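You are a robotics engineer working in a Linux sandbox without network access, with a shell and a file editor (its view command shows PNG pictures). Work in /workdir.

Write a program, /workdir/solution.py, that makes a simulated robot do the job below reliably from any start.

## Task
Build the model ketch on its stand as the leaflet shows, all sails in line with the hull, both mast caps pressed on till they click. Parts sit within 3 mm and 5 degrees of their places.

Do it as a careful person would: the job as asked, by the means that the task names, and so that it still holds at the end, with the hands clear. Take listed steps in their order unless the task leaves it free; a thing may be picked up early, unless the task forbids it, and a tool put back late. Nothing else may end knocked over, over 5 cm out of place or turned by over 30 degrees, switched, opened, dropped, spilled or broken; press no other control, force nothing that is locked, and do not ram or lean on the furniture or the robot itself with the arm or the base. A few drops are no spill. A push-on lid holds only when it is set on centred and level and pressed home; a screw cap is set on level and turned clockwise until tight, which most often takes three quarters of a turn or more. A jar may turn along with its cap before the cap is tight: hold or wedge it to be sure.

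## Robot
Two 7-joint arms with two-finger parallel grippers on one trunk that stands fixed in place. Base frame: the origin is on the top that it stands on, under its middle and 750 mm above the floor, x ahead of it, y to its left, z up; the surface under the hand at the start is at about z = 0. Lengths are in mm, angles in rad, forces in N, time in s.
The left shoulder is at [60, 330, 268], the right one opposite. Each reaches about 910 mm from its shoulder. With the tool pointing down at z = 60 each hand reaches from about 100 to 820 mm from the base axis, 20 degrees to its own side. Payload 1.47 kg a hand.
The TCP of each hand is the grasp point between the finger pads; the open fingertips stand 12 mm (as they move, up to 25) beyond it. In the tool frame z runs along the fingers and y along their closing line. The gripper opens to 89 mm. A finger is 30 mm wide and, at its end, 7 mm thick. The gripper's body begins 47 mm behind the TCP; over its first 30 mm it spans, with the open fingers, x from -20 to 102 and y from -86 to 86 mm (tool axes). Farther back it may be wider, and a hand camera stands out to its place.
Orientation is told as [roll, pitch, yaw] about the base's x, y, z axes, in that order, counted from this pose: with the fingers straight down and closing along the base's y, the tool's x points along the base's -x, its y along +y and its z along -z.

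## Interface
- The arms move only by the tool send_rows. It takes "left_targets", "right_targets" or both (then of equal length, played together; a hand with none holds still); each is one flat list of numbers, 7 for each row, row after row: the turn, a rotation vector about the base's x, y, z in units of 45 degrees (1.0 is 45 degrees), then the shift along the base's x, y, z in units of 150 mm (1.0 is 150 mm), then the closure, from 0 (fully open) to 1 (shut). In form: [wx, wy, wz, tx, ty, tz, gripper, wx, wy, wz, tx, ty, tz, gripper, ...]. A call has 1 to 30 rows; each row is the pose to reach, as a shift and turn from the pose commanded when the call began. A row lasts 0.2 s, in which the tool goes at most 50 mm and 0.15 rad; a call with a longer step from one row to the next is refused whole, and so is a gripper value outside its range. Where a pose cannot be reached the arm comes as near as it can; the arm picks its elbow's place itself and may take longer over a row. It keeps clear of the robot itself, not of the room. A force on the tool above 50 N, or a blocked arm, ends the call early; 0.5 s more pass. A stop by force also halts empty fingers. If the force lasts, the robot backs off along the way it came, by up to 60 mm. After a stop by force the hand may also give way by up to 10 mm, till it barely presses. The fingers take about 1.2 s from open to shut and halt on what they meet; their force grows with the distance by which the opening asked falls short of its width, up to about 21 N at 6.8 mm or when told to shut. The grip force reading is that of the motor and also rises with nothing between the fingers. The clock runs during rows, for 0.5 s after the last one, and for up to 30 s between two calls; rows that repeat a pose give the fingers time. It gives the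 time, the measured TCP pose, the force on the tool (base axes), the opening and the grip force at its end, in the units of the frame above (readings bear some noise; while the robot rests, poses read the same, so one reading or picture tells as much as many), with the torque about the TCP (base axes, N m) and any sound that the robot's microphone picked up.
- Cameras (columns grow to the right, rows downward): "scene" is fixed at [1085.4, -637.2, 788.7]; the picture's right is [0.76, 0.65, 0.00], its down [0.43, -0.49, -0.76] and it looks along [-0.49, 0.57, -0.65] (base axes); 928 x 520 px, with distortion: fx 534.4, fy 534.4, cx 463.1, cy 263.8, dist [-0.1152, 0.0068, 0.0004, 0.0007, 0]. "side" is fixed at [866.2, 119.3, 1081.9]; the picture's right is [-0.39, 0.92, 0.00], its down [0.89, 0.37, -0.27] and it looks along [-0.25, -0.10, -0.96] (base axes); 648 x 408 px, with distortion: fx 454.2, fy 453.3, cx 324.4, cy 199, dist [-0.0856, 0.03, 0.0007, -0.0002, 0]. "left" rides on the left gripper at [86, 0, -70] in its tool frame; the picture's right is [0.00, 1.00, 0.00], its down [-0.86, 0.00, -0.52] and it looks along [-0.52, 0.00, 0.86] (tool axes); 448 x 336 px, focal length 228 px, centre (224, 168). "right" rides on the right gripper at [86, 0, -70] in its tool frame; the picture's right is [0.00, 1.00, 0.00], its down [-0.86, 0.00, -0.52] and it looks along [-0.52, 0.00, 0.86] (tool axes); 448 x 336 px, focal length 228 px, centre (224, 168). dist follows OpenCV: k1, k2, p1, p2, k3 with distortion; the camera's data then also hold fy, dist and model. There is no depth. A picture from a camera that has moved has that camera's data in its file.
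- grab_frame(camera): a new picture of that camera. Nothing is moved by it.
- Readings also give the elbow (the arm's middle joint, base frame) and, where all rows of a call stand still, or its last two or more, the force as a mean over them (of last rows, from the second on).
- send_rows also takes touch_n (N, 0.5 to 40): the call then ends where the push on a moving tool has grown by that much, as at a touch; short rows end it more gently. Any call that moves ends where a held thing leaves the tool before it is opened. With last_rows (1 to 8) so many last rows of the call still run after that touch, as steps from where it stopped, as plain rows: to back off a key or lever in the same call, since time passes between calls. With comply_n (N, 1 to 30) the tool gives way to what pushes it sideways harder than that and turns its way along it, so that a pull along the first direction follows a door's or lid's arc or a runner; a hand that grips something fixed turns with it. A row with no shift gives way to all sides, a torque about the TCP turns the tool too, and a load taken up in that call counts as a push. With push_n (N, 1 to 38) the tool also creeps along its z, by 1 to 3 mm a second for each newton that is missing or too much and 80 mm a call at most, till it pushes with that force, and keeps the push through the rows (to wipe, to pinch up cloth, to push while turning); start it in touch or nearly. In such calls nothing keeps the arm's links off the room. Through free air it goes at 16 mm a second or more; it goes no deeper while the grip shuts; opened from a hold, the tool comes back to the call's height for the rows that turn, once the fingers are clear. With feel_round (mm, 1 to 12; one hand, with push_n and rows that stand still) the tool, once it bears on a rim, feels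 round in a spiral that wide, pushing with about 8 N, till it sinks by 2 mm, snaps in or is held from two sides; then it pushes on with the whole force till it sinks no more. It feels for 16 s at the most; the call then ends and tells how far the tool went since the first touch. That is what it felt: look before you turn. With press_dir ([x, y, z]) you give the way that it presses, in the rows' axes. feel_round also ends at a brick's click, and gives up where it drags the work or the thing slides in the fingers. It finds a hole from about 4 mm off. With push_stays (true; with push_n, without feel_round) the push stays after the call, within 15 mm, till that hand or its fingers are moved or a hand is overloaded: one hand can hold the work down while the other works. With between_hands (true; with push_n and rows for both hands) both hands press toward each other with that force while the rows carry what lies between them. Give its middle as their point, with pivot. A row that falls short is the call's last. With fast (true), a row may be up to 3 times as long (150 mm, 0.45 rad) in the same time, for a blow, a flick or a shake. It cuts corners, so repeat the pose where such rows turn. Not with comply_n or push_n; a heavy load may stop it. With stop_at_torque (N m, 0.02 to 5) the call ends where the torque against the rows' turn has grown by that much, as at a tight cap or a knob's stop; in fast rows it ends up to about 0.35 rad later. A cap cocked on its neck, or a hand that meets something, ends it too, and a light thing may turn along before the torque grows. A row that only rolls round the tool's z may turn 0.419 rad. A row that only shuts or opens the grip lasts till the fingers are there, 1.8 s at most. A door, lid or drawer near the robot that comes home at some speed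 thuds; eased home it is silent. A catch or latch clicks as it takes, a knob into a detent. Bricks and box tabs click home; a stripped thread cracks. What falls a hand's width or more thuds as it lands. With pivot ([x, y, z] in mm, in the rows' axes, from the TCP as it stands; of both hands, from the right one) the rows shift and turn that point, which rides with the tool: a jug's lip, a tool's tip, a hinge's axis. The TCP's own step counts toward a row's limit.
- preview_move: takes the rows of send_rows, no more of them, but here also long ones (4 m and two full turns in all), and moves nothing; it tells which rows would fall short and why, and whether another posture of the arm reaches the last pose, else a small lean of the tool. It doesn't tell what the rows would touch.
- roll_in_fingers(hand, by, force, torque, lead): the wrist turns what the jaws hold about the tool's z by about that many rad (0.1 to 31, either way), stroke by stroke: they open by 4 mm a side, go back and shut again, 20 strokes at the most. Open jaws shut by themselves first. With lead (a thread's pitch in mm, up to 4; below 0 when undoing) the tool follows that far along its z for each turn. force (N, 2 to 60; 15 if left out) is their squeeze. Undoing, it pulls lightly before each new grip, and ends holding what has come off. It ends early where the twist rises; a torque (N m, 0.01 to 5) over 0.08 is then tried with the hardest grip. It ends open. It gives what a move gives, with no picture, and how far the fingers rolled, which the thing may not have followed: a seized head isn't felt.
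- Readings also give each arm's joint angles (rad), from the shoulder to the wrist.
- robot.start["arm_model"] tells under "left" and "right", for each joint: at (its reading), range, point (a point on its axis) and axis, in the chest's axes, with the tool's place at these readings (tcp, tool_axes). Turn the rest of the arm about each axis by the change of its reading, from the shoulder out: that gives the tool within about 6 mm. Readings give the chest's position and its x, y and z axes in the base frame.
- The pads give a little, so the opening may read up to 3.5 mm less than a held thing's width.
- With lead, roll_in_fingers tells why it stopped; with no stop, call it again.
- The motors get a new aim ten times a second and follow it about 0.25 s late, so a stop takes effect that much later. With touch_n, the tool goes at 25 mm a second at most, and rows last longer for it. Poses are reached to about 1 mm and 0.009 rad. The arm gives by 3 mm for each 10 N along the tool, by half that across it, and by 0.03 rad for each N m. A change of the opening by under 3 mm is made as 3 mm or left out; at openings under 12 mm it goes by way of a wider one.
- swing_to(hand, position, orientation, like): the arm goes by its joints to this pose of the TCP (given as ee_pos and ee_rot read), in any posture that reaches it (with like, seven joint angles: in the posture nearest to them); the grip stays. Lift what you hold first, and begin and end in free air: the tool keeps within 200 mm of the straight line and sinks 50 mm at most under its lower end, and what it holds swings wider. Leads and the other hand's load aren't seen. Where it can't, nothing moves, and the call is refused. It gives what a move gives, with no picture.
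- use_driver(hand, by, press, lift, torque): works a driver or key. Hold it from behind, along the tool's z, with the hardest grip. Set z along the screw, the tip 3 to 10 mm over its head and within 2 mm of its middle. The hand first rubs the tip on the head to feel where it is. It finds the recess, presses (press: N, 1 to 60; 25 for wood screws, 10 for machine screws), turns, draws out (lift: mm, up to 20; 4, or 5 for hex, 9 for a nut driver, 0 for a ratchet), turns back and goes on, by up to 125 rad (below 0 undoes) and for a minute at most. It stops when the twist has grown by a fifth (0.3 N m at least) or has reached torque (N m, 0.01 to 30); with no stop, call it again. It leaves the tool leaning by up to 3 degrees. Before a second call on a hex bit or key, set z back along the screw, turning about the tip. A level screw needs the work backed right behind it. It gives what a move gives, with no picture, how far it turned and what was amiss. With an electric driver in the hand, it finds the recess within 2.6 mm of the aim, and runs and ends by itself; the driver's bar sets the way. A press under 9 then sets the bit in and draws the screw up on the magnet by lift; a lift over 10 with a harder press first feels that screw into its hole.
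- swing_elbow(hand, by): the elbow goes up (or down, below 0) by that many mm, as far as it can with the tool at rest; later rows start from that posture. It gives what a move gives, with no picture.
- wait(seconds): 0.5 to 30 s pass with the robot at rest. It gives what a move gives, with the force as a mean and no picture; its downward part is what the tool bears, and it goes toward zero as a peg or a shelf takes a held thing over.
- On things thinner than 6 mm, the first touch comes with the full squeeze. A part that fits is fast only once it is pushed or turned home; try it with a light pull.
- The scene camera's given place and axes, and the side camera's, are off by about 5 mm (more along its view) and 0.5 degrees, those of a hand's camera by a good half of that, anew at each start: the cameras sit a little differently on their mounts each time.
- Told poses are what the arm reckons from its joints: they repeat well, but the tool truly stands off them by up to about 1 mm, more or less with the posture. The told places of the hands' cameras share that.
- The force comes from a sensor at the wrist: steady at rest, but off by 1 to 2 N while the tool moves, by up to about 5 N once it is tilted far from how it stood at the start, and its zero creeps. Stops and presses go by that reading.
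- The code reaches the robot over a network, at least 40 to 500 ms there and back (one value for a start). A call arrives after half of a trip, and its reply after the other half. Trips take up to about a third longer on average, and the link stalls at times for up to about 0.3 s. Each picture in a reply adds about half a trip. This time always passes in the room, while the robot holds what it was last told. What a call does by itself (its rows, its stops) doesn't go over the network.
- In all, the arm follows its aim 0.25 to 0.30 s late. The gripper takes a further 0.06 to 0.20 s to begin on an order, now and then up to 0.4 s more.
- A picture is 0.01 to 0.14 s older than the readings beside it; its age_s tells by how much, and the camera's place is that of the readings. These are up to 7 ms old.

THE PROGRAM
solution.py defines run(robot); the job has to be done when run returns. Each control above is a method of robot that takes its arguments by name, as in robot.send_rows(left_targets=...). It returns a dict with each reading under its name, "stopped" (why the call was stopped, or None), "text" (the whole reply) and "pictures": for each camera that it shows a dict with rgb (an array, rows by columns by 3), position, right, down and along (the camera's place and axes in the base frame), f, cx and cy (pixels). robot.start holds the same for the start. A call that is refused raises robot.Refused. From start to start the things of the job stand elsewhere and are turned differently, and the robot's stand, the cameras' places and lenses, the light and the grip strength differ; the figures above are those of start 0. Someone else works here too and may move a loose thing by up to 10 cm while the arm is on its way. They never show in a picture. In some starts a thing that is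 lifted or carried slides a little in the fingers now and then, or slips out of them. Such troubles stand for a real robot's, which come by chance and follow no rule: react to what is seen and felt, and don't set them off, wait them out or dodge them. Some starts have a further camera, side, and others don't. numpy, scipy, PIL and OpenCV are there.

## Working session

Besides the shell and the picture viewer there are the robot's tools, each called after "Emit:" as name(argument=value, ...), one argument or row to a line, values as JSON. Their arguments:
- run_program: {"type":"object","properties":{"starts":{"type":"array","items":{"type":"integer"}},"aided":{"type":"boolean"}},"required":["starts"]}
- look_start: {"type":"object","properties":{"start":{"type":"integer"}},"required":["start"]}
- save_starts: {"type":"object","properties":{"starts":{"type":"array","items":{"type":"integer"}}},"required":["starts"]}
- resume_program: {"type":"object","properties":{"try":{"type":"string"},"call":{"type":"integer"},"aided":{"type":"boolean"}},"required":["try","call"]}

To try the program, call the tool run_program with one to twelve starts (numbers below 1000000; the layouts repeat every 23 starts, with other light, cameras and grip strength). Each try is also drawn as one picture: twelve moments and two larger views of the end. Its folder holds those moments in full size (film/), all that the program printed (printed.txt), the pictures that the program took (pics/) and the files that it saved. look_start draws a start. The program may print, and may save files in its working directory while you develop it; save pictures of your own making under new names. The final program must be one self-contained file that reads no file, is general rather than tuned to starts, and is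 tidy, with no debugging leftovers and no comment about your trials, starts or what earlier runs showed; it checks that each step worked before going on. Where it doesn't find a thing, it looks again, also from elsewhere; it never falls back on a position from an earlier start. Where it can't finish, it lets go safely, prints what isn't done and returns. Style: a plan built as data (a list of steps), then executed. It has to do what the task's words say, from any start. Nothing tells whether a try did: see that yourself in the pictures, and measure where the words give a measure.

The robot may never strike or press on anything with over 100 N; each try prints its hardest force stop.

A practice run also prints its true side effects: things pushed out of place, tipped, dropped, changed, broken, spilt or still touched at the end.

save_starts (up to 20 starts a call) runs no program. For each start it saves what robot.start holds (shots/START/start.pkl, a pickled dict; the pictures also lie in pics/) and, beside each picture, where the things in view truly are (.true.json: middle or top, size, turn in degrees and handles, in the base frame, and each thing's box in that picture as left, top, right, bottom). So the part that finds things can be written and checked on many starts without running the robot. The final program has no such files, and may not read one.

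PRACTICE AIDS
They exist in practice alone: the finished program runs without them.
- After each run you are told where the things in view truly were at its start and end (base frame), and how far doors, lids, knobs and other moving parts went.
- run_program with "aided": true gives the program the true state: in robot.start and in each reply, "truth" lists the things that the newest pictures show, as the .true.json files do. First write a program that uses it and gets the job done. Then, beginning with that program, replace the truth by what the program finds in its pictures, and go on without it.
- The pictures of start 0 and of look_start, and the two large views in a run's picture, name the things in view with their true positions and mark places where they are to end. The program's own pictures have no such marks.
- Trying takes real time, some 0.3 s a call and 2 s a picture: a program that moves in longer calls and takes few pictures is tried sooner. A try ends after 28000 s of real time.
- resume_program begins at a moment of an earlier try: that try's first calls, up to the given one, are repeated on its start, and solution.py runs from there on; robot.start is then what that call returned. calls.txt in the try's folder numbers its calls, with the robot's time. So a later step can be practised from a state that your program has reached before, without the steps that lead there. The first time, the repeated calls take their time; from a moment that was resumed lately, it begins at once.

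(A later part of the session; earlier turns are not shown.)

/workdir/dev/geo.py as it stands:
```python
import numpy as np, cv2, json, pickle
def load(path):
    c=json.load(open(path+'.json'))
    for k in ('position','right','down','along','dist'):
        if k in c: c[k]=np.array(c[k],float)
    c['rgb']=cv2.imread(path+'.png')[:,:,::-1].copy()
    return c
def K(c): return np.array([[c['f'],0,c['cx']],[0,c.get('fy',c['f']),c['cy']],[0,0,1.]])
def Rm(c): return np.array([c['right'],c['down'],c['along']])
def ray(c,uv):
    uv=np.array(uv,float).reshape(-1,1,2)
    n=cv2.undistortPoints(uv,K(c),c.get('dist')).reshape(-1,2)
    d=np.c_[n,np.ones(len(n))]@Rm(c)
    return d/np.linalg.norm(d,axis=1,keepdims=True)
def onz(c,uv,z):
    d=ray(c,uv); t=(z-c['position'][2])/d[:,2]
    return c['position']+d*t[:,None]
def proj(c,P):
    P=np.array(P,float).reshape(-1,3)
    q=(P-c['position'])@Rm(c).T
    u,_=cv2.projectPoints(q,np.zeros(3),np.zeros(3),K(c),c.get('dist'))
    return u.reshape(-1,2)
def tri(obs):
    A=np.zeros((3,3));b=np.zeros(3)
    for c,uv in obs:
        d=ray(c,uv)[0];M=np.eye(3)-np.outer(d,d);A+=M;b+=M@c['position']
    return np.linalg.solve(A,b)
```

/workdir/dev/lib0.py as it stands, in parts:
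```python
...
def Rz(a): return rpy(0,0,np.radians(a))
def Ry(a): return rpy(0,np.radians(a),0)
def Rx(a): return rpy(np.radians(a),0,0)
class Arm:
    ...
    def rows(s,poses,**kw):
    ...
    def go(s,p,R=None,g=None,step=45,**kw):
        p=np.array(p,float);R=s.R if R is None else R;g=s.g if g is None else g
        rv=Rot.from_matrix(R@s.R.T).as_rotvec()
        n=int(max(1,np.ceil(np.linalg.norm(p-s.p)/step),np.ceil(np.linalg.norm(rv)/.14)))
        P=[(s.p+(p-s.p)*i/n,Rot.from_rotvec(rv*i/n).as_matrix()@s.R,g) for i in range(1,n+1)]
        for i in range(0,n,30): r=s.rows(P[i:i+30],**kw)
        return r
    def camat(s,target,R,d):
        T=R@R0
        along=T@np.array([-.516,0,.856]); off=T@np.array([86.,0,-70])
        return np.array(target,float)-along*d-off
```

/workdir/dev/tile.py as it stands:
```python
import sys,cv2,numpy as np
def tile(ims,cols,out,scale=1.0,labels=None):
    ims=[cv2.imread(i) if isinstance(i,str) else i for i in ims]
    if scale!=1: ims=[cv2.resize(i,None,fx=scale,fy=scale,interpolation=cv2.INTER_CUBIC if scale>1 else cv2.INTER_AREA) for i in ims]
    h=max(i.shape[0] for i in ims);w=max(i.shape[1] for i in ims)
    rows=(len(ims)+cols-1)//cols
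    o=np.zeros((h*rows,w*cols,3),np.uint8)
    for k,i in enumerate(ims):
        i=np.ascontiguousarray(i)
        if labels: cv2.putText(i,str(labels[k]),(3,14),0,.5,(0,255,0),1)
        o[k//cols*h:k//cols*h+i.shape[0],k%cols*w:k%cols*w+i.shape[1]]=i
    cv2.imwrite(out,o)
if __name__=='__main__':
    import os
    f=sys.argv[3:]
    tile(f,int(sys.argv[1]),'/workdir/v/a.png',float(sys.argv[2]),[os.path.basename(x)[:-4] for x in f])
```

View /workdir/v/a.png

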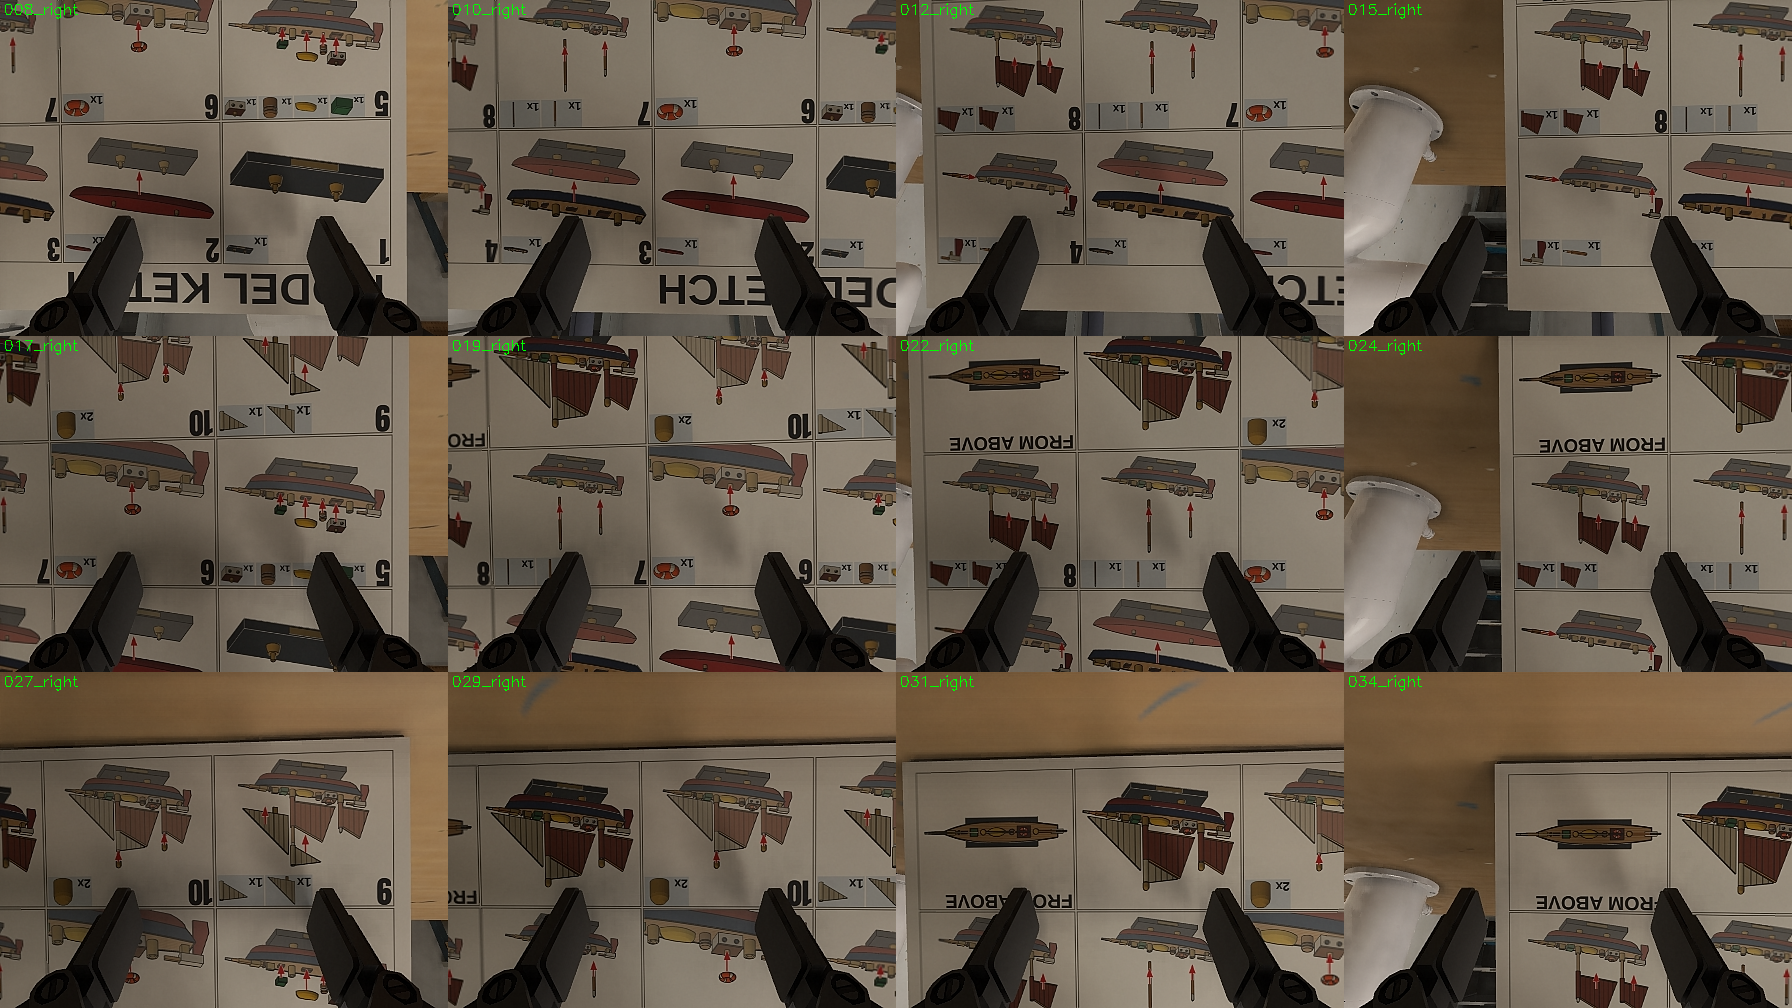

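```bash
cd /workdir/dev; python3 -c "
from tile import *
P='../runs/004_start0/pics/%03d_right.png'
def crop(n,x,y):
    a=cv2.imread(P%n); a=cv2.copyMakeBorder(a,100,100,100,100,0)
    c=a[y+100-70:y+100+70,x+100-85:x+100+85][::-1,::-1]
    return np.clip(c.astype(float)*1.6,0,255).astype(np.uint8)
ims=[crop(8,305,190),crop(10,295,190),crop(12,265,195),crop(15,255,195),crop(17,305,180),crop(19,280,180),crop(22,248,185),crop(24,240,185),crop(27,305,160),crop(29,280,160),crop(31,260,160),crop(34,240,165)]
tile(ims,4,'../v/a.png',2.8)
"
```

```text
(no output)
```

View /workdir/v/a.png

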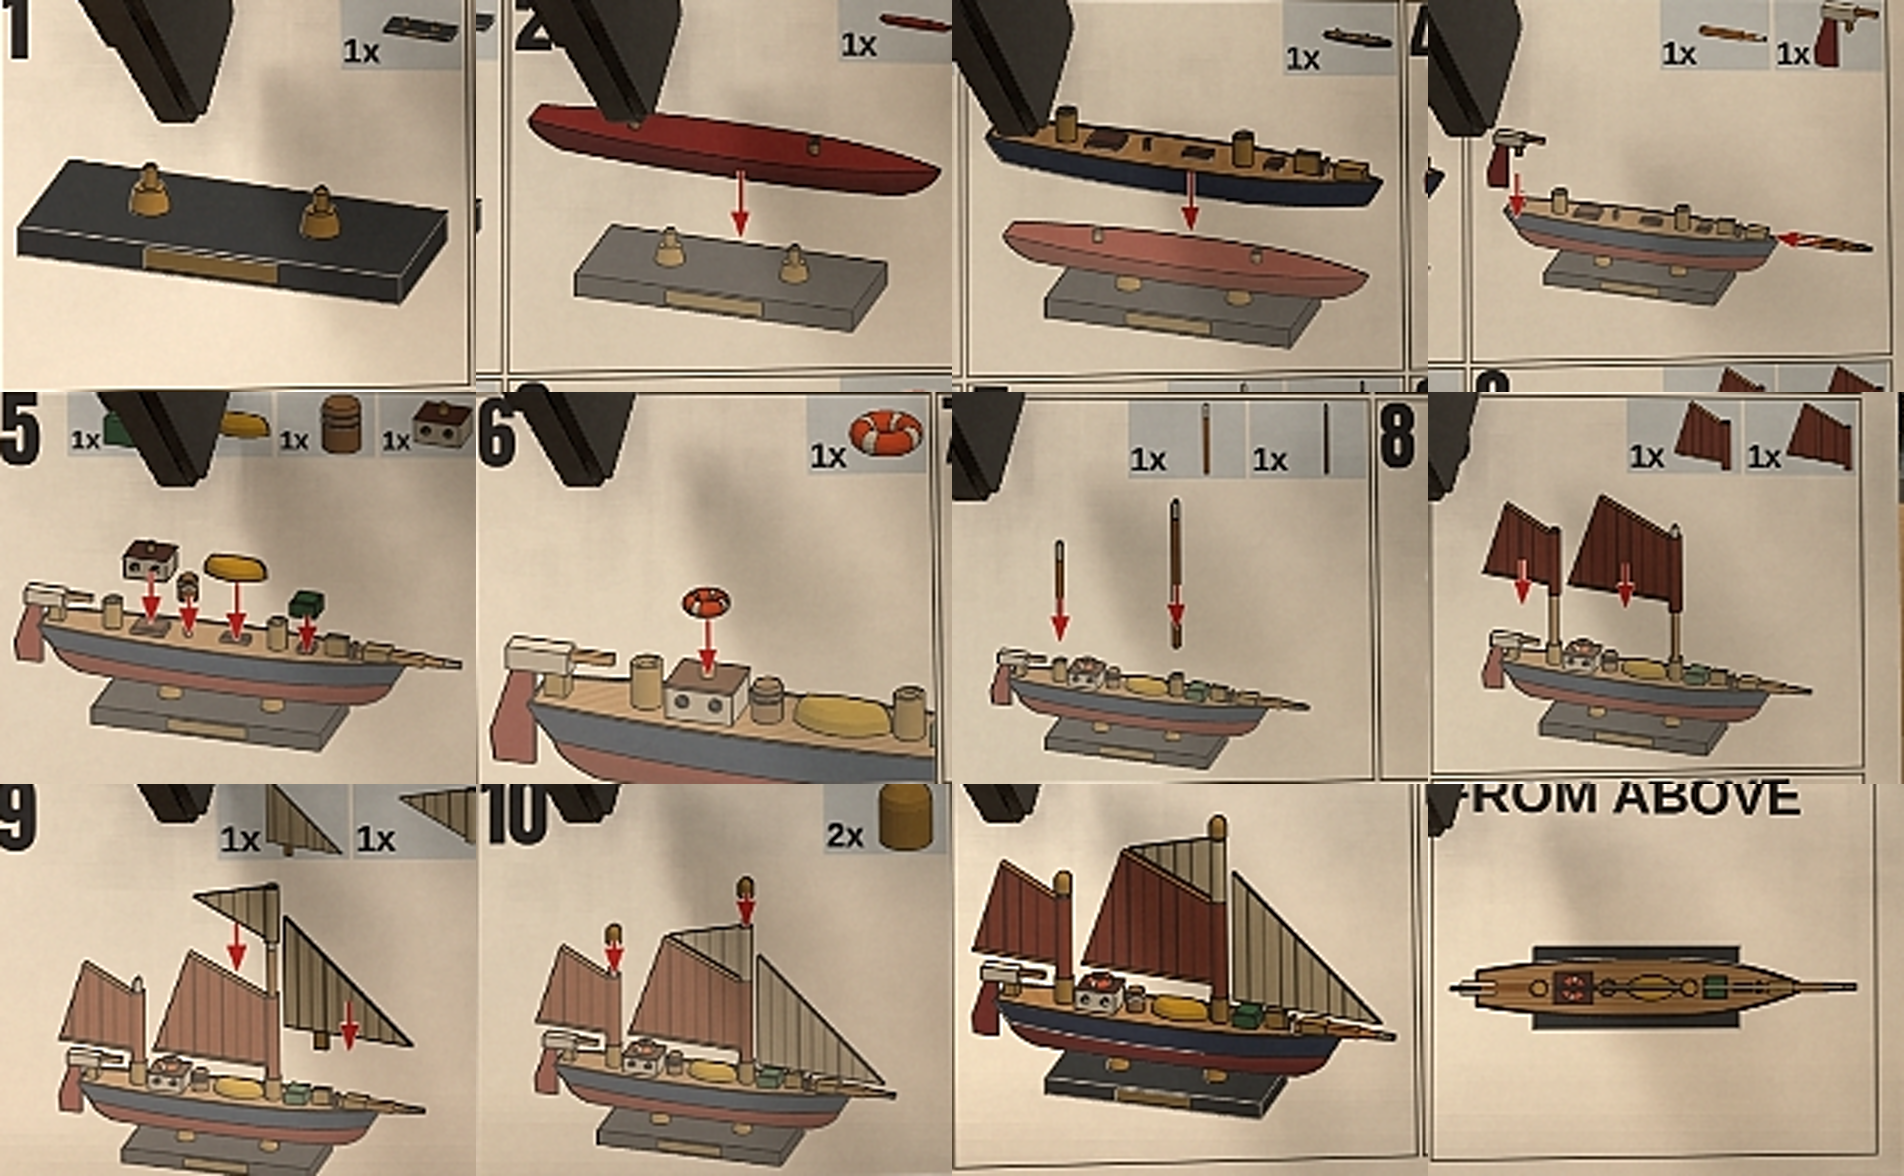

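```bash
cd /workdir
cat > dev/e2.py <<'EOF'
LOG=[]
def run(robot):
    L=Arm(robot,'left');A=Arm(robot,'right')
    def shot(a,tag,t,yaw,pitch,d,safe):
        R=Rz(yaw)@Ry(pitch)
        p=a.camat(t,R,d)
        if np.linalg.norm(Rot.from_matrix(R@a.R.T).as_rotvec())>.5 or np.linalg.norm((p-a.p)[:2])>110:
            a.go([*a.p[:2],max(safe,a.p[2])])
            a.go([*p[:2],max(safe,p[2])],R)
        r=a.go(p,R)
        g=robot.grab_frame(camera=a.side)
        c=g['pictures'][a.side]
        LOG.append(dict(tag=tag,side=a.side,cam=c,p=a.p.copy(),R=a.R.copy(),q=r[a.side+'_joint angles']))
    # blue hull of start 1: centre 725,180
    L.go([500,180,330]); L.go([700,130,300])
    for yaw,pitch,d in ((0,20,125),(0,-20,135),(90,10,135),(170,10,135)):
        for y in (50,115,180,245,310):
            shot(L,'blue',[725,y,45],yaw,pitch,d,260)
    for yaw,pitch,d in ((170,0,135),(90,0,135),(0,0,135)):
        shot(L,'sprit',[650,259,25],yaw,pitch,d,260)
    for yaw,pitch,d in ((0,10,135),(90,0,135),(170,0,135)):
        shot(L,'hatch',[630,130,20],yaw,pitch,d,260)
    L.go([*L.p[:2],300]); L.go([450,350,330],Rz(90))
    for yaw,pitch,d in ((0,20,130),(-90,0,135),(-170,0,135)):
        for y in (-110,-10):
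            shot(A,'stand',[540,y,35],yaw,pitch,d,230)
    for yaw,pitch,d in ((-170,0,135),(-90,10,135),(0,15,135)):
        for y in (-380,-280,-180):
            shot(A,'red',[725,y,40],yaw,pitch,d,230)
    for yaw,pitch,d in ((0,10,135),(-90,0,135),(-170,0,135)):
        shot(A,'dinghy',[745,-90,15],yaw,pitch,d,230)
    for yaw,pitch,d in ((-170,0,135),(-90,0,135),(0,15,135)):
        shot(A,'cabin',[635,-260,30],yaw,pitch,d,230)
    pickle.dump(LOG,open('log.pkl','wb'))
EOF
cat dev/lib0.py dev/e2.py > solution.py
```

```text
(no output)
```

Emit:
run_program(
  starts=[1],
)

```text
start 1: the program ran to its end; ended at 170 s after 146 calls; force stops 0; side effects: none; picture: runs/005_start1/film.png
truly, at the start (base frame, mm): red lower hull middle [725.0, -280.0, 28.0], turned 90.0 degrees; blue upper hull middle [725.0, 180.0, 34.0], turned 90.0 degrees; rudder middle [650.0, -402.0, 49.0], turned 90.0 degrees; bowsprit middle [650.0, 259.0, 25.0], turned -82.0 degrees; deck cabin middle [618.0, -312.0, 25.0], turned -87.0 degrees; lifebuoy middle [707.0, -103.0, 15.0], turned -119.0 degrees; water cask middle [656.0, -201.0, 21.0], turned -142.0 degrees; dinghy middle [780.0, -77.0, 14.0], turned 98.0 degrees; fore hatch middle [600.0, 125.0, 18.0], turned -138.0 degrees; long mast middle [575.0, 345.0, 109.0], turned 90.0 degrees; short mast middle [575.0, -445.0, 71.0], turned 90.0 degrees; large sail middle [460.0, -346.0, 75.0], turned 90.0 degrees; topsail middle [460.0, 306.0, 42.0], turned 90.0 degrees; small sail middle [545.0, -349.0, 63.0], turned 90.0 degrees; foresail middle [540.0, 238.0, 84.0], turned 90.0 degrees; mast cap middle [666.0, 136.0, 18.0], turned 44.0 degrees
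truly, at the end (base frame, mm): red lower hull middle [726.0, -333.0, 28.0], turned 89.0 degrees; blue upper hull middle [725.0, 180.0, 34.0], turned 90.0 degrees; rudder middle [650.0, -402.0, 49.0], turned 90.0 degrees; bowsprit middle [650.0, 259.0, 25.0], turned -82.0 degrees; deck cabin middle [618.0, -312.0, 25.0], turned -87.0 degrees; lifebuoy middle [707.0, -103.0, 15.0], turned -119.0 degrees; water cask middle [656.0, -201.0, 21.0], turned -142.0 degrees; dinghy middle [780.0, -77.0, 14.0], turned 98.0 degrees; fore hatch middle [600.0, 125.0, 18.0], turned -138.0 degrees; long mast middle [575.0, 345.0, 109.0], turned 90.0 degrees; short mast middle [575.0, -445.0, 71.0], turned 90.0 degrees; large sail middle [460.0, -346.0, 75.0], turned 90.0 degrees; topsail middle [460.0, 306.0, 42.0], turned 90.0 degrees; small sail middle [545.0, -349.0, 63.0], turned 90.0 degrees; foresail middle [540.0, 238.0, 84.0], turned 90.0 degrees; mast cap middle [666.0, 136.0, 18.0], turned 44.0 degrees
left STOP None want [700. 130. 300.] at [691.5 131.9 300.4]
left STOP None want [757.9  50.   72.4] at [691.2 130.8 295.1]
left STOP None want [757.9 115.   72.4] at [692.3 130.7 284.5]
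left STOP None want [757.9 180.   72.4] at [693.9 133.1 276. ]
left STOP None want [757.9 245.  260. ] at [693.9 134.5 275.5]
left STOP None want [757.9 245.   72.4] at [697.6 144.  258.4]
left STOP None want [757.9 310.  260. ] at [697.9 146.6 258.9]
left STOP None want [757.9 310.   72.4] at [702.9 167.4 235.2]
left STOP None want [702.9 167.4 260. ] at [702.  168.4 241.1]
left STOP None want [725.  74. 260.] at [723.1 114.6 259.6]
right STOP None want [ 752.6 -380.   230. ] at [ 729.8 -243.3  229.2]
right STOP None want [ 752.6 -380.    79.8] at [ 729.9 -250.7  220.6]
right STOP None want [ 729.9 -250.7  230. ] at [ 728.5 -251.6  224.6]
right STOP None want [ 752.6 -280.   230. ] at [ 728.2 -250.7  224.8]
right STOP None want [ 752.6 -280.    79.8] at [ 727.7 -253.6  217. ]
right STOP None want [ 727.7 -253.6  230. ] at [ 725.  -253.8  228.2]
right STOP None want [ 752.6 -180.   230. ] at [ 725.4 -253.5  228.1]
right STOP None want [ 752.6 -180.    79.8] at [ 724.2 -250.4  224. ]
right STOP None want [769. -90. 230.] at [ 723.5 -251.   230. ]
right STOP None want [769. -90.  57.] at [ 724.4 -242.9  222.4]
right STOP None want [ 745.  -106.3  230. ] at [ 725.2 -225.2  229.1]
right STOP None want [ 746.1 -106.7  230. ] at [ 743.3 -107.3  112.6]
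right STOP None want [728.9 -92.8 230. ] at [ 737.9 -103.7  144.2]
right STOP None want [728.8 -92.8 230. ] at [728.4 -91.9 169.2]
```

```bash
cd /workdir; ls runs/005_start1; cat > dev/showlog.py <<'EOF'
import sys,pickle,numpy as np
from tile import tile
L=pickle.load(open(sys.argv[1],'rb'))
idx=eval(sys.argv[2]); cols=int(sys.argv[3]); sc=float(sys.argv[4])
tile([L[i]['cam']['rgb'][:,:,::-1].copy() for i in idx],cols,'/workdir/v/a.png',sc,[f"{i} {L[i]['tag']}" for i in idx])
EOF
cd dev; python3 showlog.py ../runs/005_start1/log.pkl "list(range(5,20))+[20]" 4 1
```

```text
calls.txt
film
film.png
log.pkl
pics
printed.txt
solution.py
```

View /workdir/v/a.png

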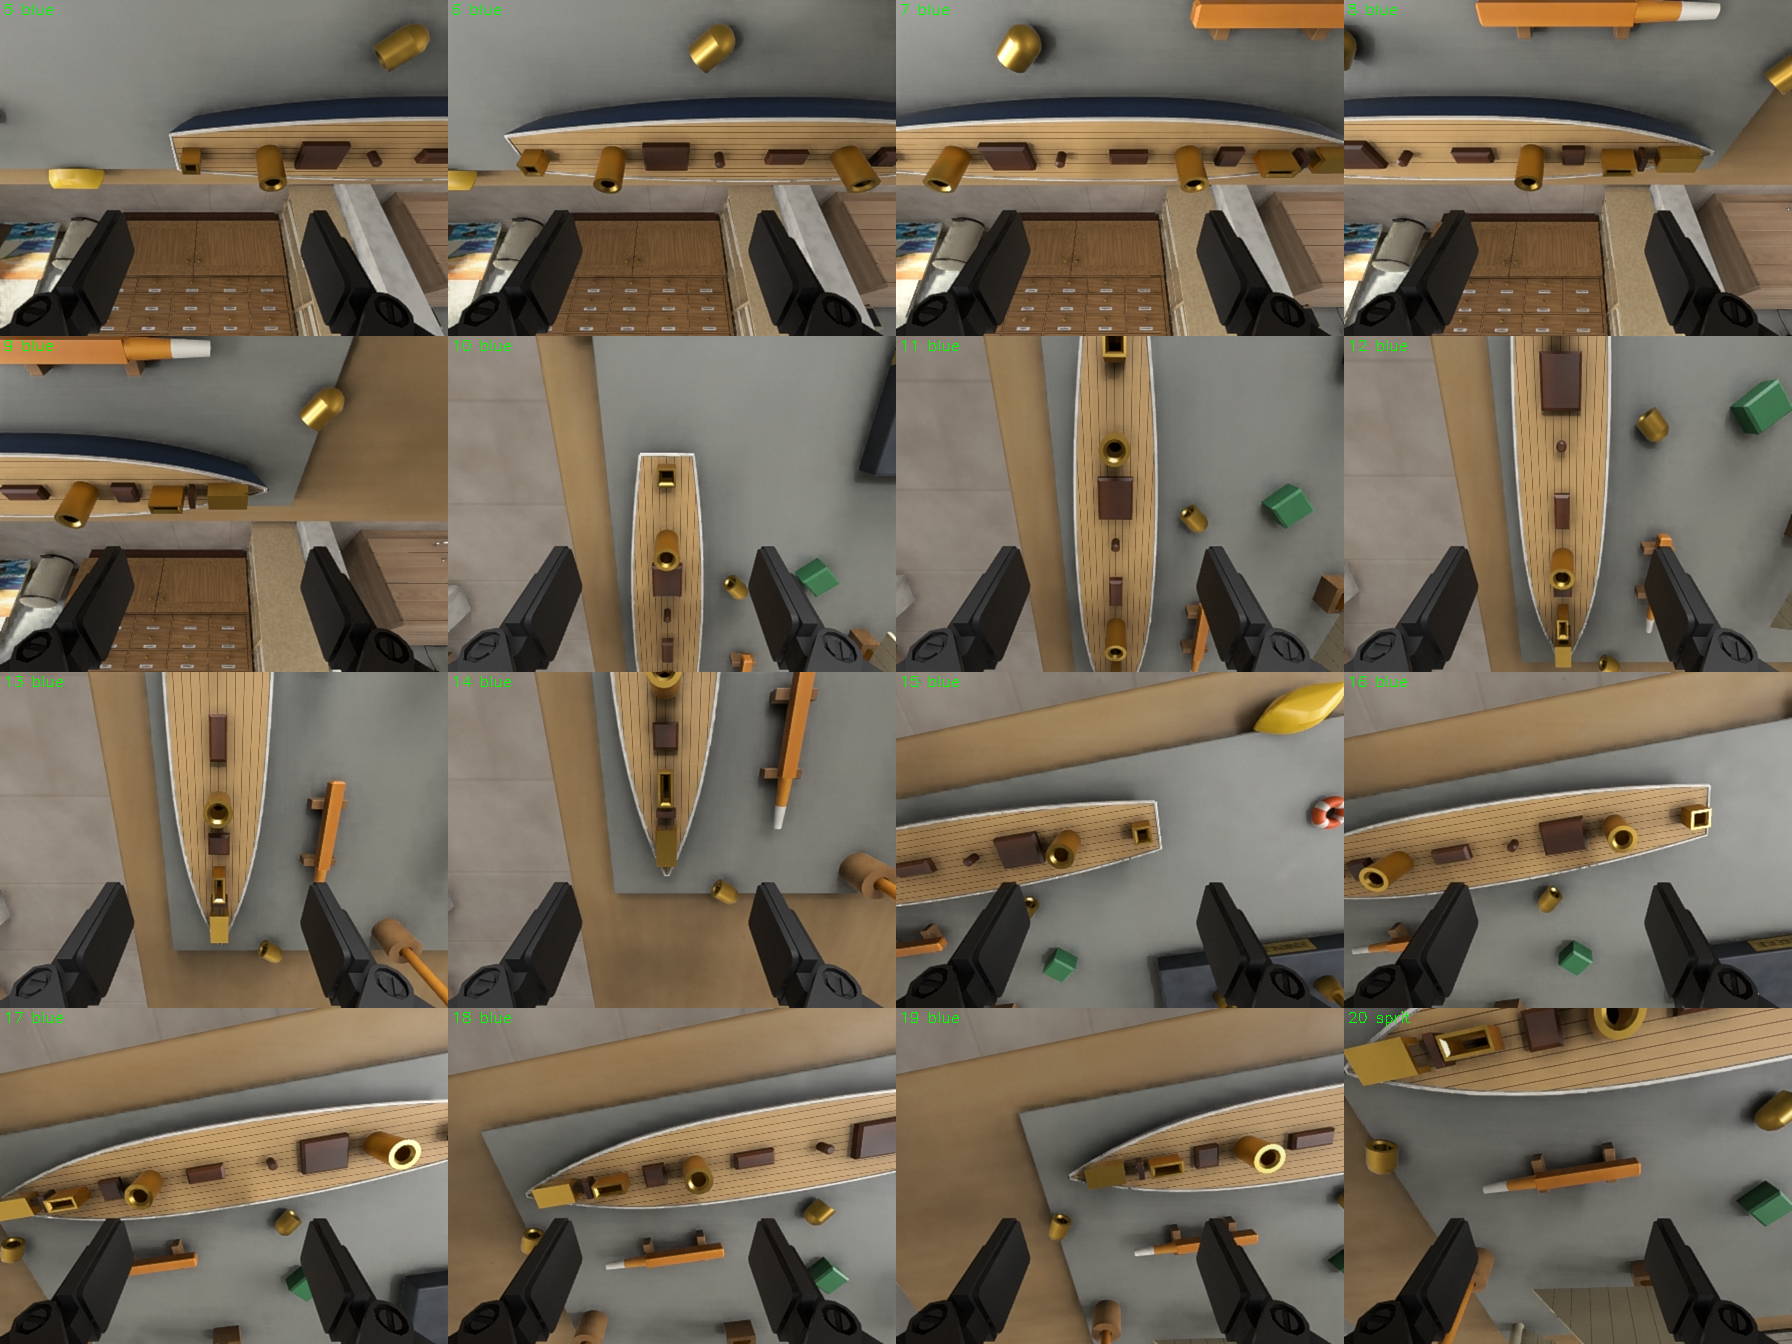

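```bash
cd /workdir/dev; python3 showlog.py ../runs/005_start1/log.pkl "[24,26,27,28,30,32,33,34,35,36,37,42,43,44,45,46]" 4 1
```

```text
(no output)
```

View /workdir/v/a.png

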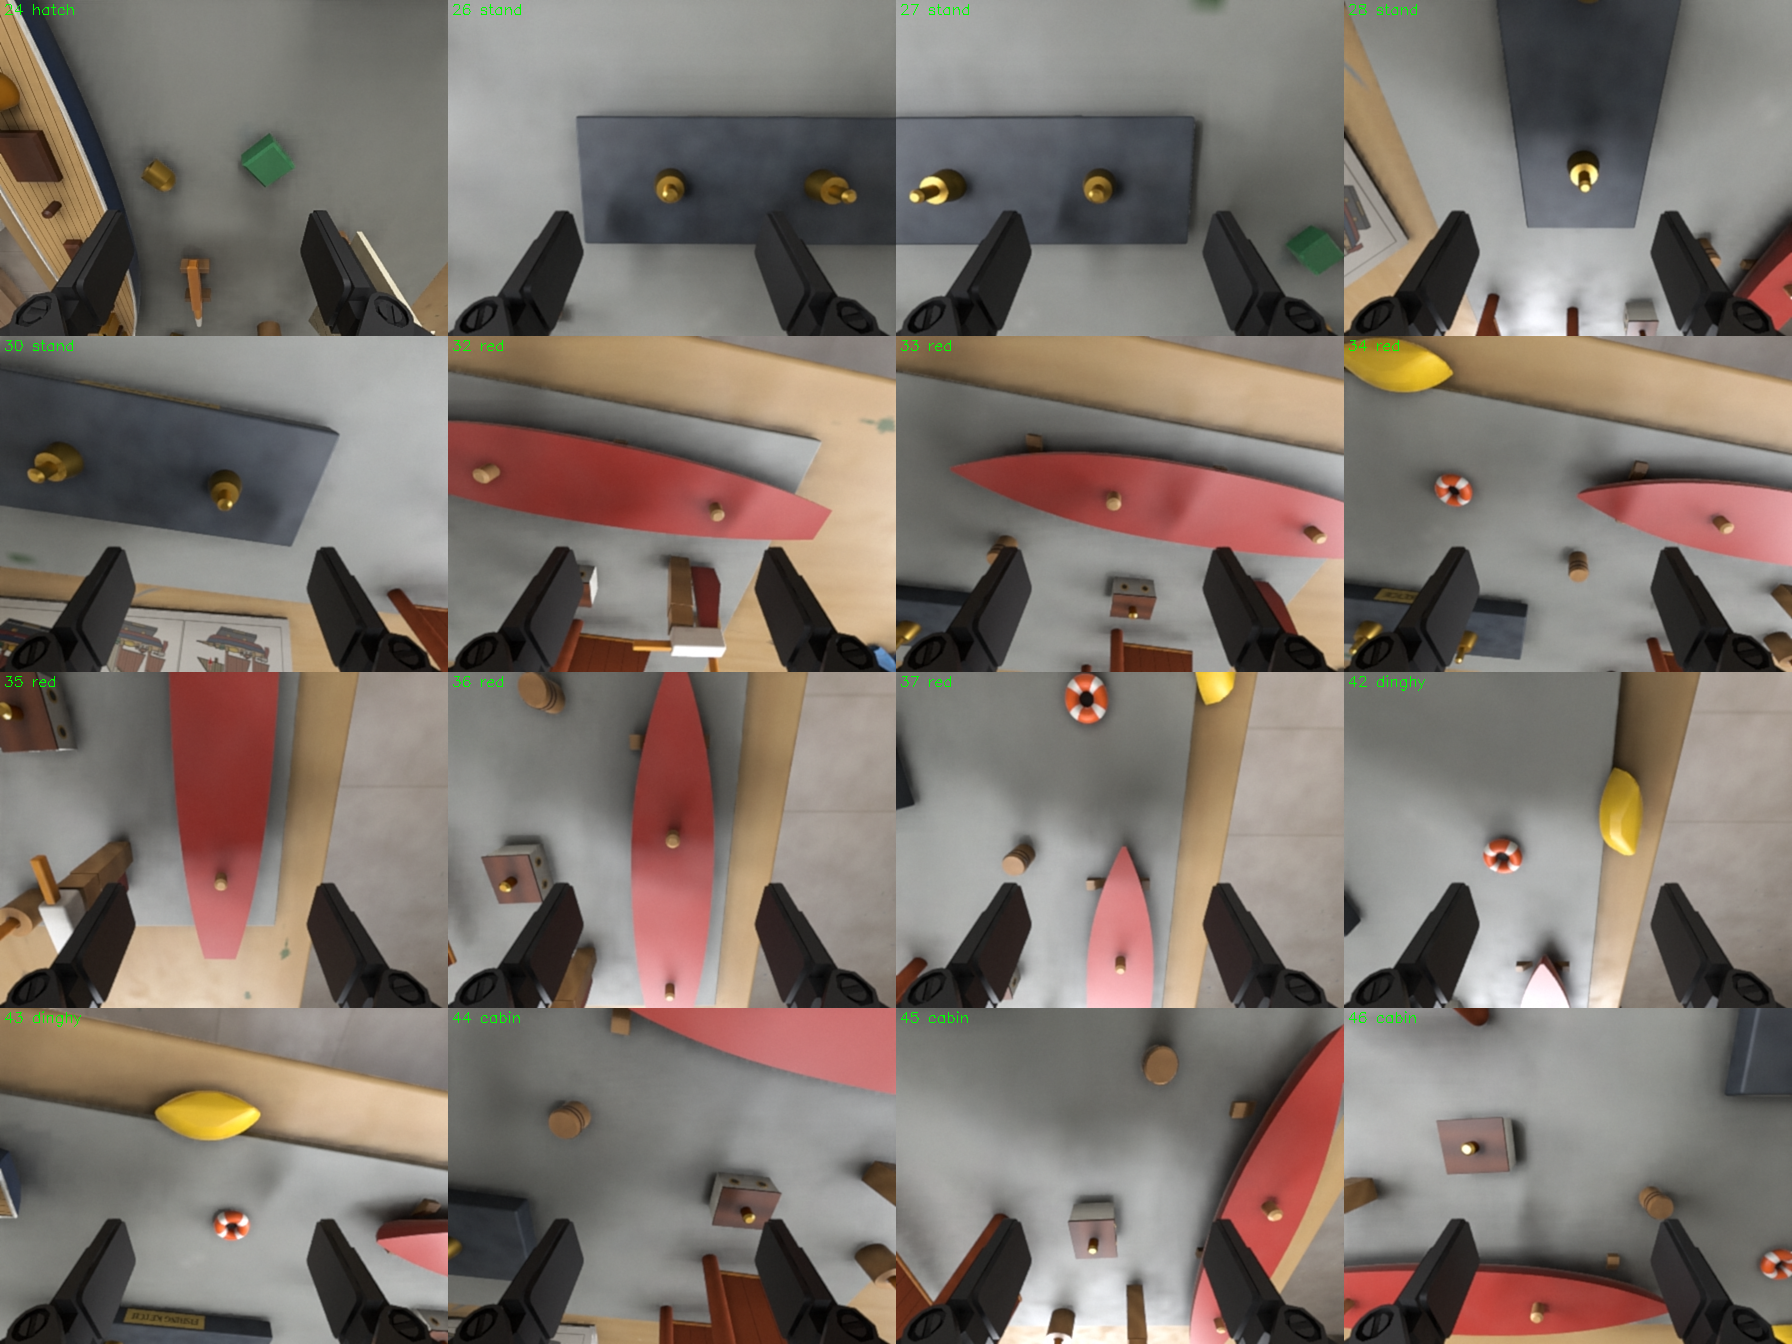

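```bash
cd /workdir/dev; cat > kin0.py <<'EOF'
import numpy as np,pickle
from scipy.spatial.transform import Rotation as Rot
d=pickle.load(open('../shots/0/start.pkl','rb'))
for side in ('left','right'):
    m=d['arm_model'][side]
    P=np.array(m['point']);A=np.array(m['axis']);at=np.array(m['at'])
    def fk(q):
        R=np.eye(3);t=np.zeros(3);pts=[];ax=[]
        for p,a,dq in zip(P,A,q-at):
            pts.append(R@p+t);ax.append(R@a)
            r=Rot.from_rotvec(a/np.linalg.norm(a)*dq).as_matrix()
            t=t+R@(p-r@p);R=R@r
        return np.array(pts),np.array(ax),R@m['tcp']+t,R@np.array(m['tool_axes']).T
    pts,ax,tcp,T=fk(np.zeros(7))
    print(side);print(pts.round(1));print(ax.round(3));print(tcp.round(1));print(T.round(3))
EOF
python3 kin0.py; python3 -c "
import cv2,numpy as np,pickle,os
for s in range(23):
    if s==13: continue
    d=pickle.load(open(f'../shots/{s}/start.pkl','rb'))
    o=[]
    for c in ('left','right'):
        g=cv2.cvtColor(d['pictures'][c]['rgb'],cv2.COLOR_RGB2GRAY).astype(np.float32)
        a=np.abs(cv2.Laplacian(g,-1));b=np.abs(cv2.Laplacian(cv2.GaussianBlur(g,(0,0),1.5),-1))
        o.append((round(float(np.percentile(a,99)/np.percentile(b,99)),1),int(g.mean()),d['pictures'][c]['f'],d['pictures'][c]['rgb'].shape[:2],'dist' in d['pictures'][c]))
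    print(s,o,d['left_ee_pos'],d['right_ee_pos'],d['left_joint angles'][6],d['right_joint angles'][6],d['left_ee_rot'],d['chest position'])
"
```

```text
left
[[ 60.  330.    0. ]
 [ 60.  330.    0. ]
 [ 60.  330.  293. ]
 [112.5 330.  293. ]
 [ 35.  330.  635.6]
 [ 35.  330.  635.6]
 [-40.9 330.  732.6]]
[[ 0.  0. -1.]
 [-0.  1.  0.]
 [-0.  0. -1.]
 [-0.  1. -0.]
 [-0. -0. -1.]
 [-0.  1. -0.]
 [-0. -0. -1.]]
[-40.8 330.  882.4]
[[-1.  0.  0.]
 [-0. -1.  0.]
 [ 0.  0.  1.]]
right
[[  60.  -330.     0. ]
 [  60.  -330.     0. ]
 [  60.  -330.   293. ]
 [ 112.5 -330.   293.1]
 [  35.  -330.   635.7]
 [  35.  -330.   635.7]
 [ -40.9 -330.   732.7]]
[[ 0.  0.  1.]
 [-0.  1.  0.]
 [ 0.  0.  1.]
 [-0.  1. -0.]
 [ 0.  0.  1.]
 [-0.  1.  0.]
 [ 0. -0.  1.]]
[ -40.9 -330.   882.5]
[[-1.  0.  0.]
 [-0. -1. -0.]
 [ 0. -0.  1.]]
0 [(9.1, 96, 228.1, (336, 448), False), (12.9, 96, 228.1, (336, 448), False)] [389.3, 250.0, 321.6] [425.5, -181.2, 277.6] -2.763 -2.431 [0.0, 0.0, 0.0] [0.1, 0.1, 268.1]
1 [(6.0, 103, 228.1, (336, 448), False), (3.7, 127, 228.1, (336, 448), False)] [422.5, 188.6, 284.7] [364.3, -145.3, 315.7] -2.695 -2.405 [-0.004, 0.001, 0.002] [0.1, -0.1, 267.9]
2 [(5.0, 122, 228.1, (336, 448), False), (14.1, 131, 228.1, (336, 448), False)] [410.7, 213.3, 328.0] [369.7, -129.4, 310.5] -2.723 -2.473 [-0.002, 0.0, 0.002] [-0.1, 0.1, 268.0]
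3 [(4.1, 136, 228.1, (336, 448), False), (7.6, 98, 228.1, (336, 448), False)] [357.7, 159.7, 351.3] [411.4, -212.1, 297.5] -2.456 -2.552 [0.0, 0.0, 0.0] [0.0, -0.0, 267.9]
4 [(5.0, 112, 228.1, (336, 448), False), (3.2, 124, 228.1, (336, 448), False)] [409.2, 215.6, 289.6] [438.3, -150.1, 281.5] -2.719 -2.466 [0.0, 0.0, 0.0] [0.1, 0.0, 267.8]
5 [(5.1, 108, 228.1, (336, 448), False), (13.5, 126, 228.1, (336, 448), False)] [415.6, 203.9, 316.7] [445.3, -126.0, 290.7] -2.691 -2.616 [0.0, 0.0, 0.0] [-0.0, 0.2, 268.1]
6 [(6.3, 101, 228.1, (336, 448), False), (3.0, 158, 228.1, (336, 448), False)] [370.8, 127.3, 330.1] [371.4, -122.0, 373.8] -2.396 -2.44 [0.0, -0.002, 0.002] [0.2, 0.0, 268.0]
7 [(12.7, 107, 228.1, (336, 448), False), (13.5, 149, 228.1, (336, 448), False)] [331.0, 208.1, 372.4] [365.7, -139.8, 348.1] -2.489 -2.431 [0.0, 0.0, 0.0] [-0.1, -0.1, 268.1]
8 [(5.3, 104, 228.1, (336, 448), False), (10.2, 141, 228.1, (336, 448), False)] [417.1, 200.4, 310.8] [359.6, -155.5, 364.0] -2.705 -2.398 [0.0, 0.0, 0.0] [0.1, -0.0, 268.1]
9 [(7.7, 138, 228.1, (336, 448), False), (4.4, 124, 228.1, (336, 448), False)] [413.1, 208.2, 279.8] [439.6, -145.9, 276.3] -2.491 -2.562 [0.002, 0.0, -0.002] [0.0, 0.1, 268.1]
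10 [(10.4, 112, 228.1, (336, 448), False), (5.5, 123, 228.1, (336, 448), False)] [381.0, 262.9, 309.7] [400.0, -542.2, 329.2] -2.637 2.571 [0.0, 0.0, 0.0] [0.1, 0.0, 267.9]
11 [(6.4, 107, 228.1, (336, 448), False), (9.5, 124, 228.1, (336, 448), False)] [374.0, 116.8, 348.9] [405.4, -222.8, 311.9] -2.449 -2.539 [0.0, 0.0, 0.0] [0.0, 0.1, 268.0]
12 [(8.2, 114, 228.1, (336, 448), False), (10.1, 115, 228.1, (336, 448), False)] [387.6, 252.6, 334.4] [449.8, -109.2, 278.5] -2.339 -2.625 [0.0, -0.002, 0.0] [-0.2, 0.1, 268.0]
14 [(5.3, 87, 228.1, (336, 448), False), (4.2, 128, 228.1, (336, 448), False)] [354.1, 167.4, 339.4] [349.4, -176.3, 369.4] -2.412 -2.409 [0.0, 0.0, 0.0] [0.1, 0.0, 267.9]
15 [(11.1, 120, 228.1, (336, 448), False), (12.1, 120, 228.1, (336, 448), False)] [371.6, 123.4, 297.7] [442.5, -254.3, 301.6] -2.508 -2.431 [0.002, 0.0, 0.0] [0.0, 0.1, 268.0]
16 [(4.3, 107, 228.1, (336, 448), False), (4.9, 113, 228.1, (336, 448), False)] [407.6, 344.4, 307.1] [386.6, -60.5, 283.3] -2.698 -2.459 [0.0, 0.0, 0.0] [-0.1, 0.0, 268.1]
17 [(3.1, 106, 228.1, (336, 448), False), (5.7, 110, 228.1, (336, 448), False)] [347.5, 180.9, 339.9] [380.8, -93.1, 365.8] -2.393 -2.466 [0.0, -0.003, 0.001] [0.0, 0.0, 268.1]
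18 [(5.9, 114, 228.1, (336, 448), False), (8.5, 127, 228.1, (336, 448), False)] [331.9, 208.2, 353.7] [359.6, -155.4, 376.5] -2.484 -2.412 [0.0, 0.0, 0.0] [0.0, -0.0, 268.0]
19 [(7.7, 109, 228.1, (336, 448), False), (3.3, 148, 228.1, (336, 448), False)] [364.3, 285.6, 340.5] [376.5, -108.0, 355.9] -2.328 -2.438 [-0.002, -0.002, 0.002] [-0.1, 0.0, 268.0]
20 [(3.3, 107, 228.1, (336, 448), False), (3.7, 106, 228.1, (336, 448), False)] [351.4, 173.0, 340.5] [378.3, -101.7, 312.7] -2.414 -2.47 [0.0, -0.004, -0.007] [0.1, -0.1, 268.1]
21 [(12.1, 112, 228.1, (336, 448), False), (6.4, 121, 228.1, (336, 448), False)] [395.6, 240.3, 272.9] [382.1, -84.9, 319.5] -2.353 -2.463 [-0.002, -0.004, -0.003] [0.0, 0.1, 267.7]
22 [(6.6, 120, 228.1, (336, 448), False), (8.7, 119, 228.1, (336, 448), False)] [350.0, 302.2, 341.7] [384.5, -76.3, 306.8] -2.541 -2.464 [0.0, 0.0, 0.0] [0.0, 0.2, 268.1]
```

```bash
cd /workdir; cat > dev/e3.py <<'EOF'
LOG=[]
def run(robot):
    L=Arm(robot,'left');A=Arm(robot,'right')
    def snap(a,tag):
        g=robot.grab_frame(camera=a.side)
        LOG.append(dict(tag=tag,side=a.side,cam=g['pictures'][a.side],p=a.p.copy(),R=a.R.copy(),q=a.r[a.side+'_joint angles'],open=a.r[a.side+'_opening']))
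    def shot(a,tag,t,yaw,pitch,d,safe,roll=0):
        R=Rz(yaw)@Ry(pitch)@Rx(roll)
        p=a.camat(t,R,d)
        if np.linalg.norm(Rot.from_matrix(R@a.R.T).as_rotvec())>.5 or np.linalg.norm((p-a.p)[:2])>110:
            a.go([*a.p[:2],max(safe,a.p[2])])
            a.go([*p[:2],max(safe,p[2])],R)
        a.go(p,R); snap(a,tag)
    L.go([400,300,330])
    print(robot.preview_move(right_targets=[0,0,0,1,0,-1,0, 0,0,1.5,1,0,-1,0, 0,0,0,3.5,0,-1,0]))
    c=[487,-55,35]
    for yaw,pitch,d,roll in ((0,0,190,0),(0,25,170,0),(-45,0,150,20),(-90,0,190,0),(-90,-15,170,0),(-135,10,170,-20),(-175,10,170,0),(-175,-20,170,0)):
        shot(A,'stand',c,yaw,pitch,d,150,roll)
    A.go([560,-100,120],Rz(-90))
    for g in (0,.2,.4,.6,.8,1):
        A.rows([(A.p,A.R,g)]); snap(A,'fing'); print(g,A.r['right_opening'],A.r['time'])
    A.rows([(A.p,A.R,0)])
    for t,yaw,pitch,d in (([410,-346,90],-90,0,190),([495,-349,70],-175,-20,190),([410,-346,100],-175,-20,200),([525,-445,90],-175,-20,170),([600,-402,60],-175,-25,140),([600,-402,70],-90,0,130),
        ([525,-445,110],-90,-10,140),([600,-402,70],0,10,130),([495,-349,90],0,10,160),([410,-346,110],0,0,160),([675,-280,15],-90,10,200),([699,-433,35],-20,0,200),([587,-507,20],-45,-10,130),([587,-507,20],-135,-10,130)):
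        shot(A,'R',t,yaw,pitch,d,200)
    A.go([*A.p[:2],250]); A.go([420,-330,300],Rz(-90))
    L.go([480,0,300])
    for yaw,pitch,d,roll in ((0,0,190,0),(0,25,170,0),(45,0,150,-20),(90,0,190,0),(90,-15,170,0),(135,10,170,20),(175,10,170,0),(175,-20,170,0)):
        shot(L,'stand',c,yaw,pitch,d,150,roll)
    L.go([560,0,120],Rz(90))
    for g in (0,.2,.4,.6,.8,1):
        L.rows([(L.p,L.R,g)]); snap(L,'fing'); print(g,L.r['left_opening'],L.r['time'])
    L.rows([(L.p,L.R,0)])
    for t,yaw,pitch,d in (([558,140,20],90,-10,130),([558,140,20],175,-10,130),([675,80,40],175,-25,140),([675,180,40],175,-25,140),([675,280,40],175,-25,140),([675,300,40],90,0,130),([675,60,40],90,-15,140),([675,200,40],90,0,130),
       ([490,238,90],175,-25,220),([525,345,170],175,-25,170),([490,238,100],90,0,200),([410,306,50],90,0,170),([410,306,50],10,-10,150),([490,238,90],10,-15,210)):
        shot(L,'L',t,yaw,pitch,d,240)
    pickle.dump(LOG,open('log.pkl','wb'))
EOF
cat dev/lib0.py dev/e3.py > solution.py
```

```text
(no output)
```

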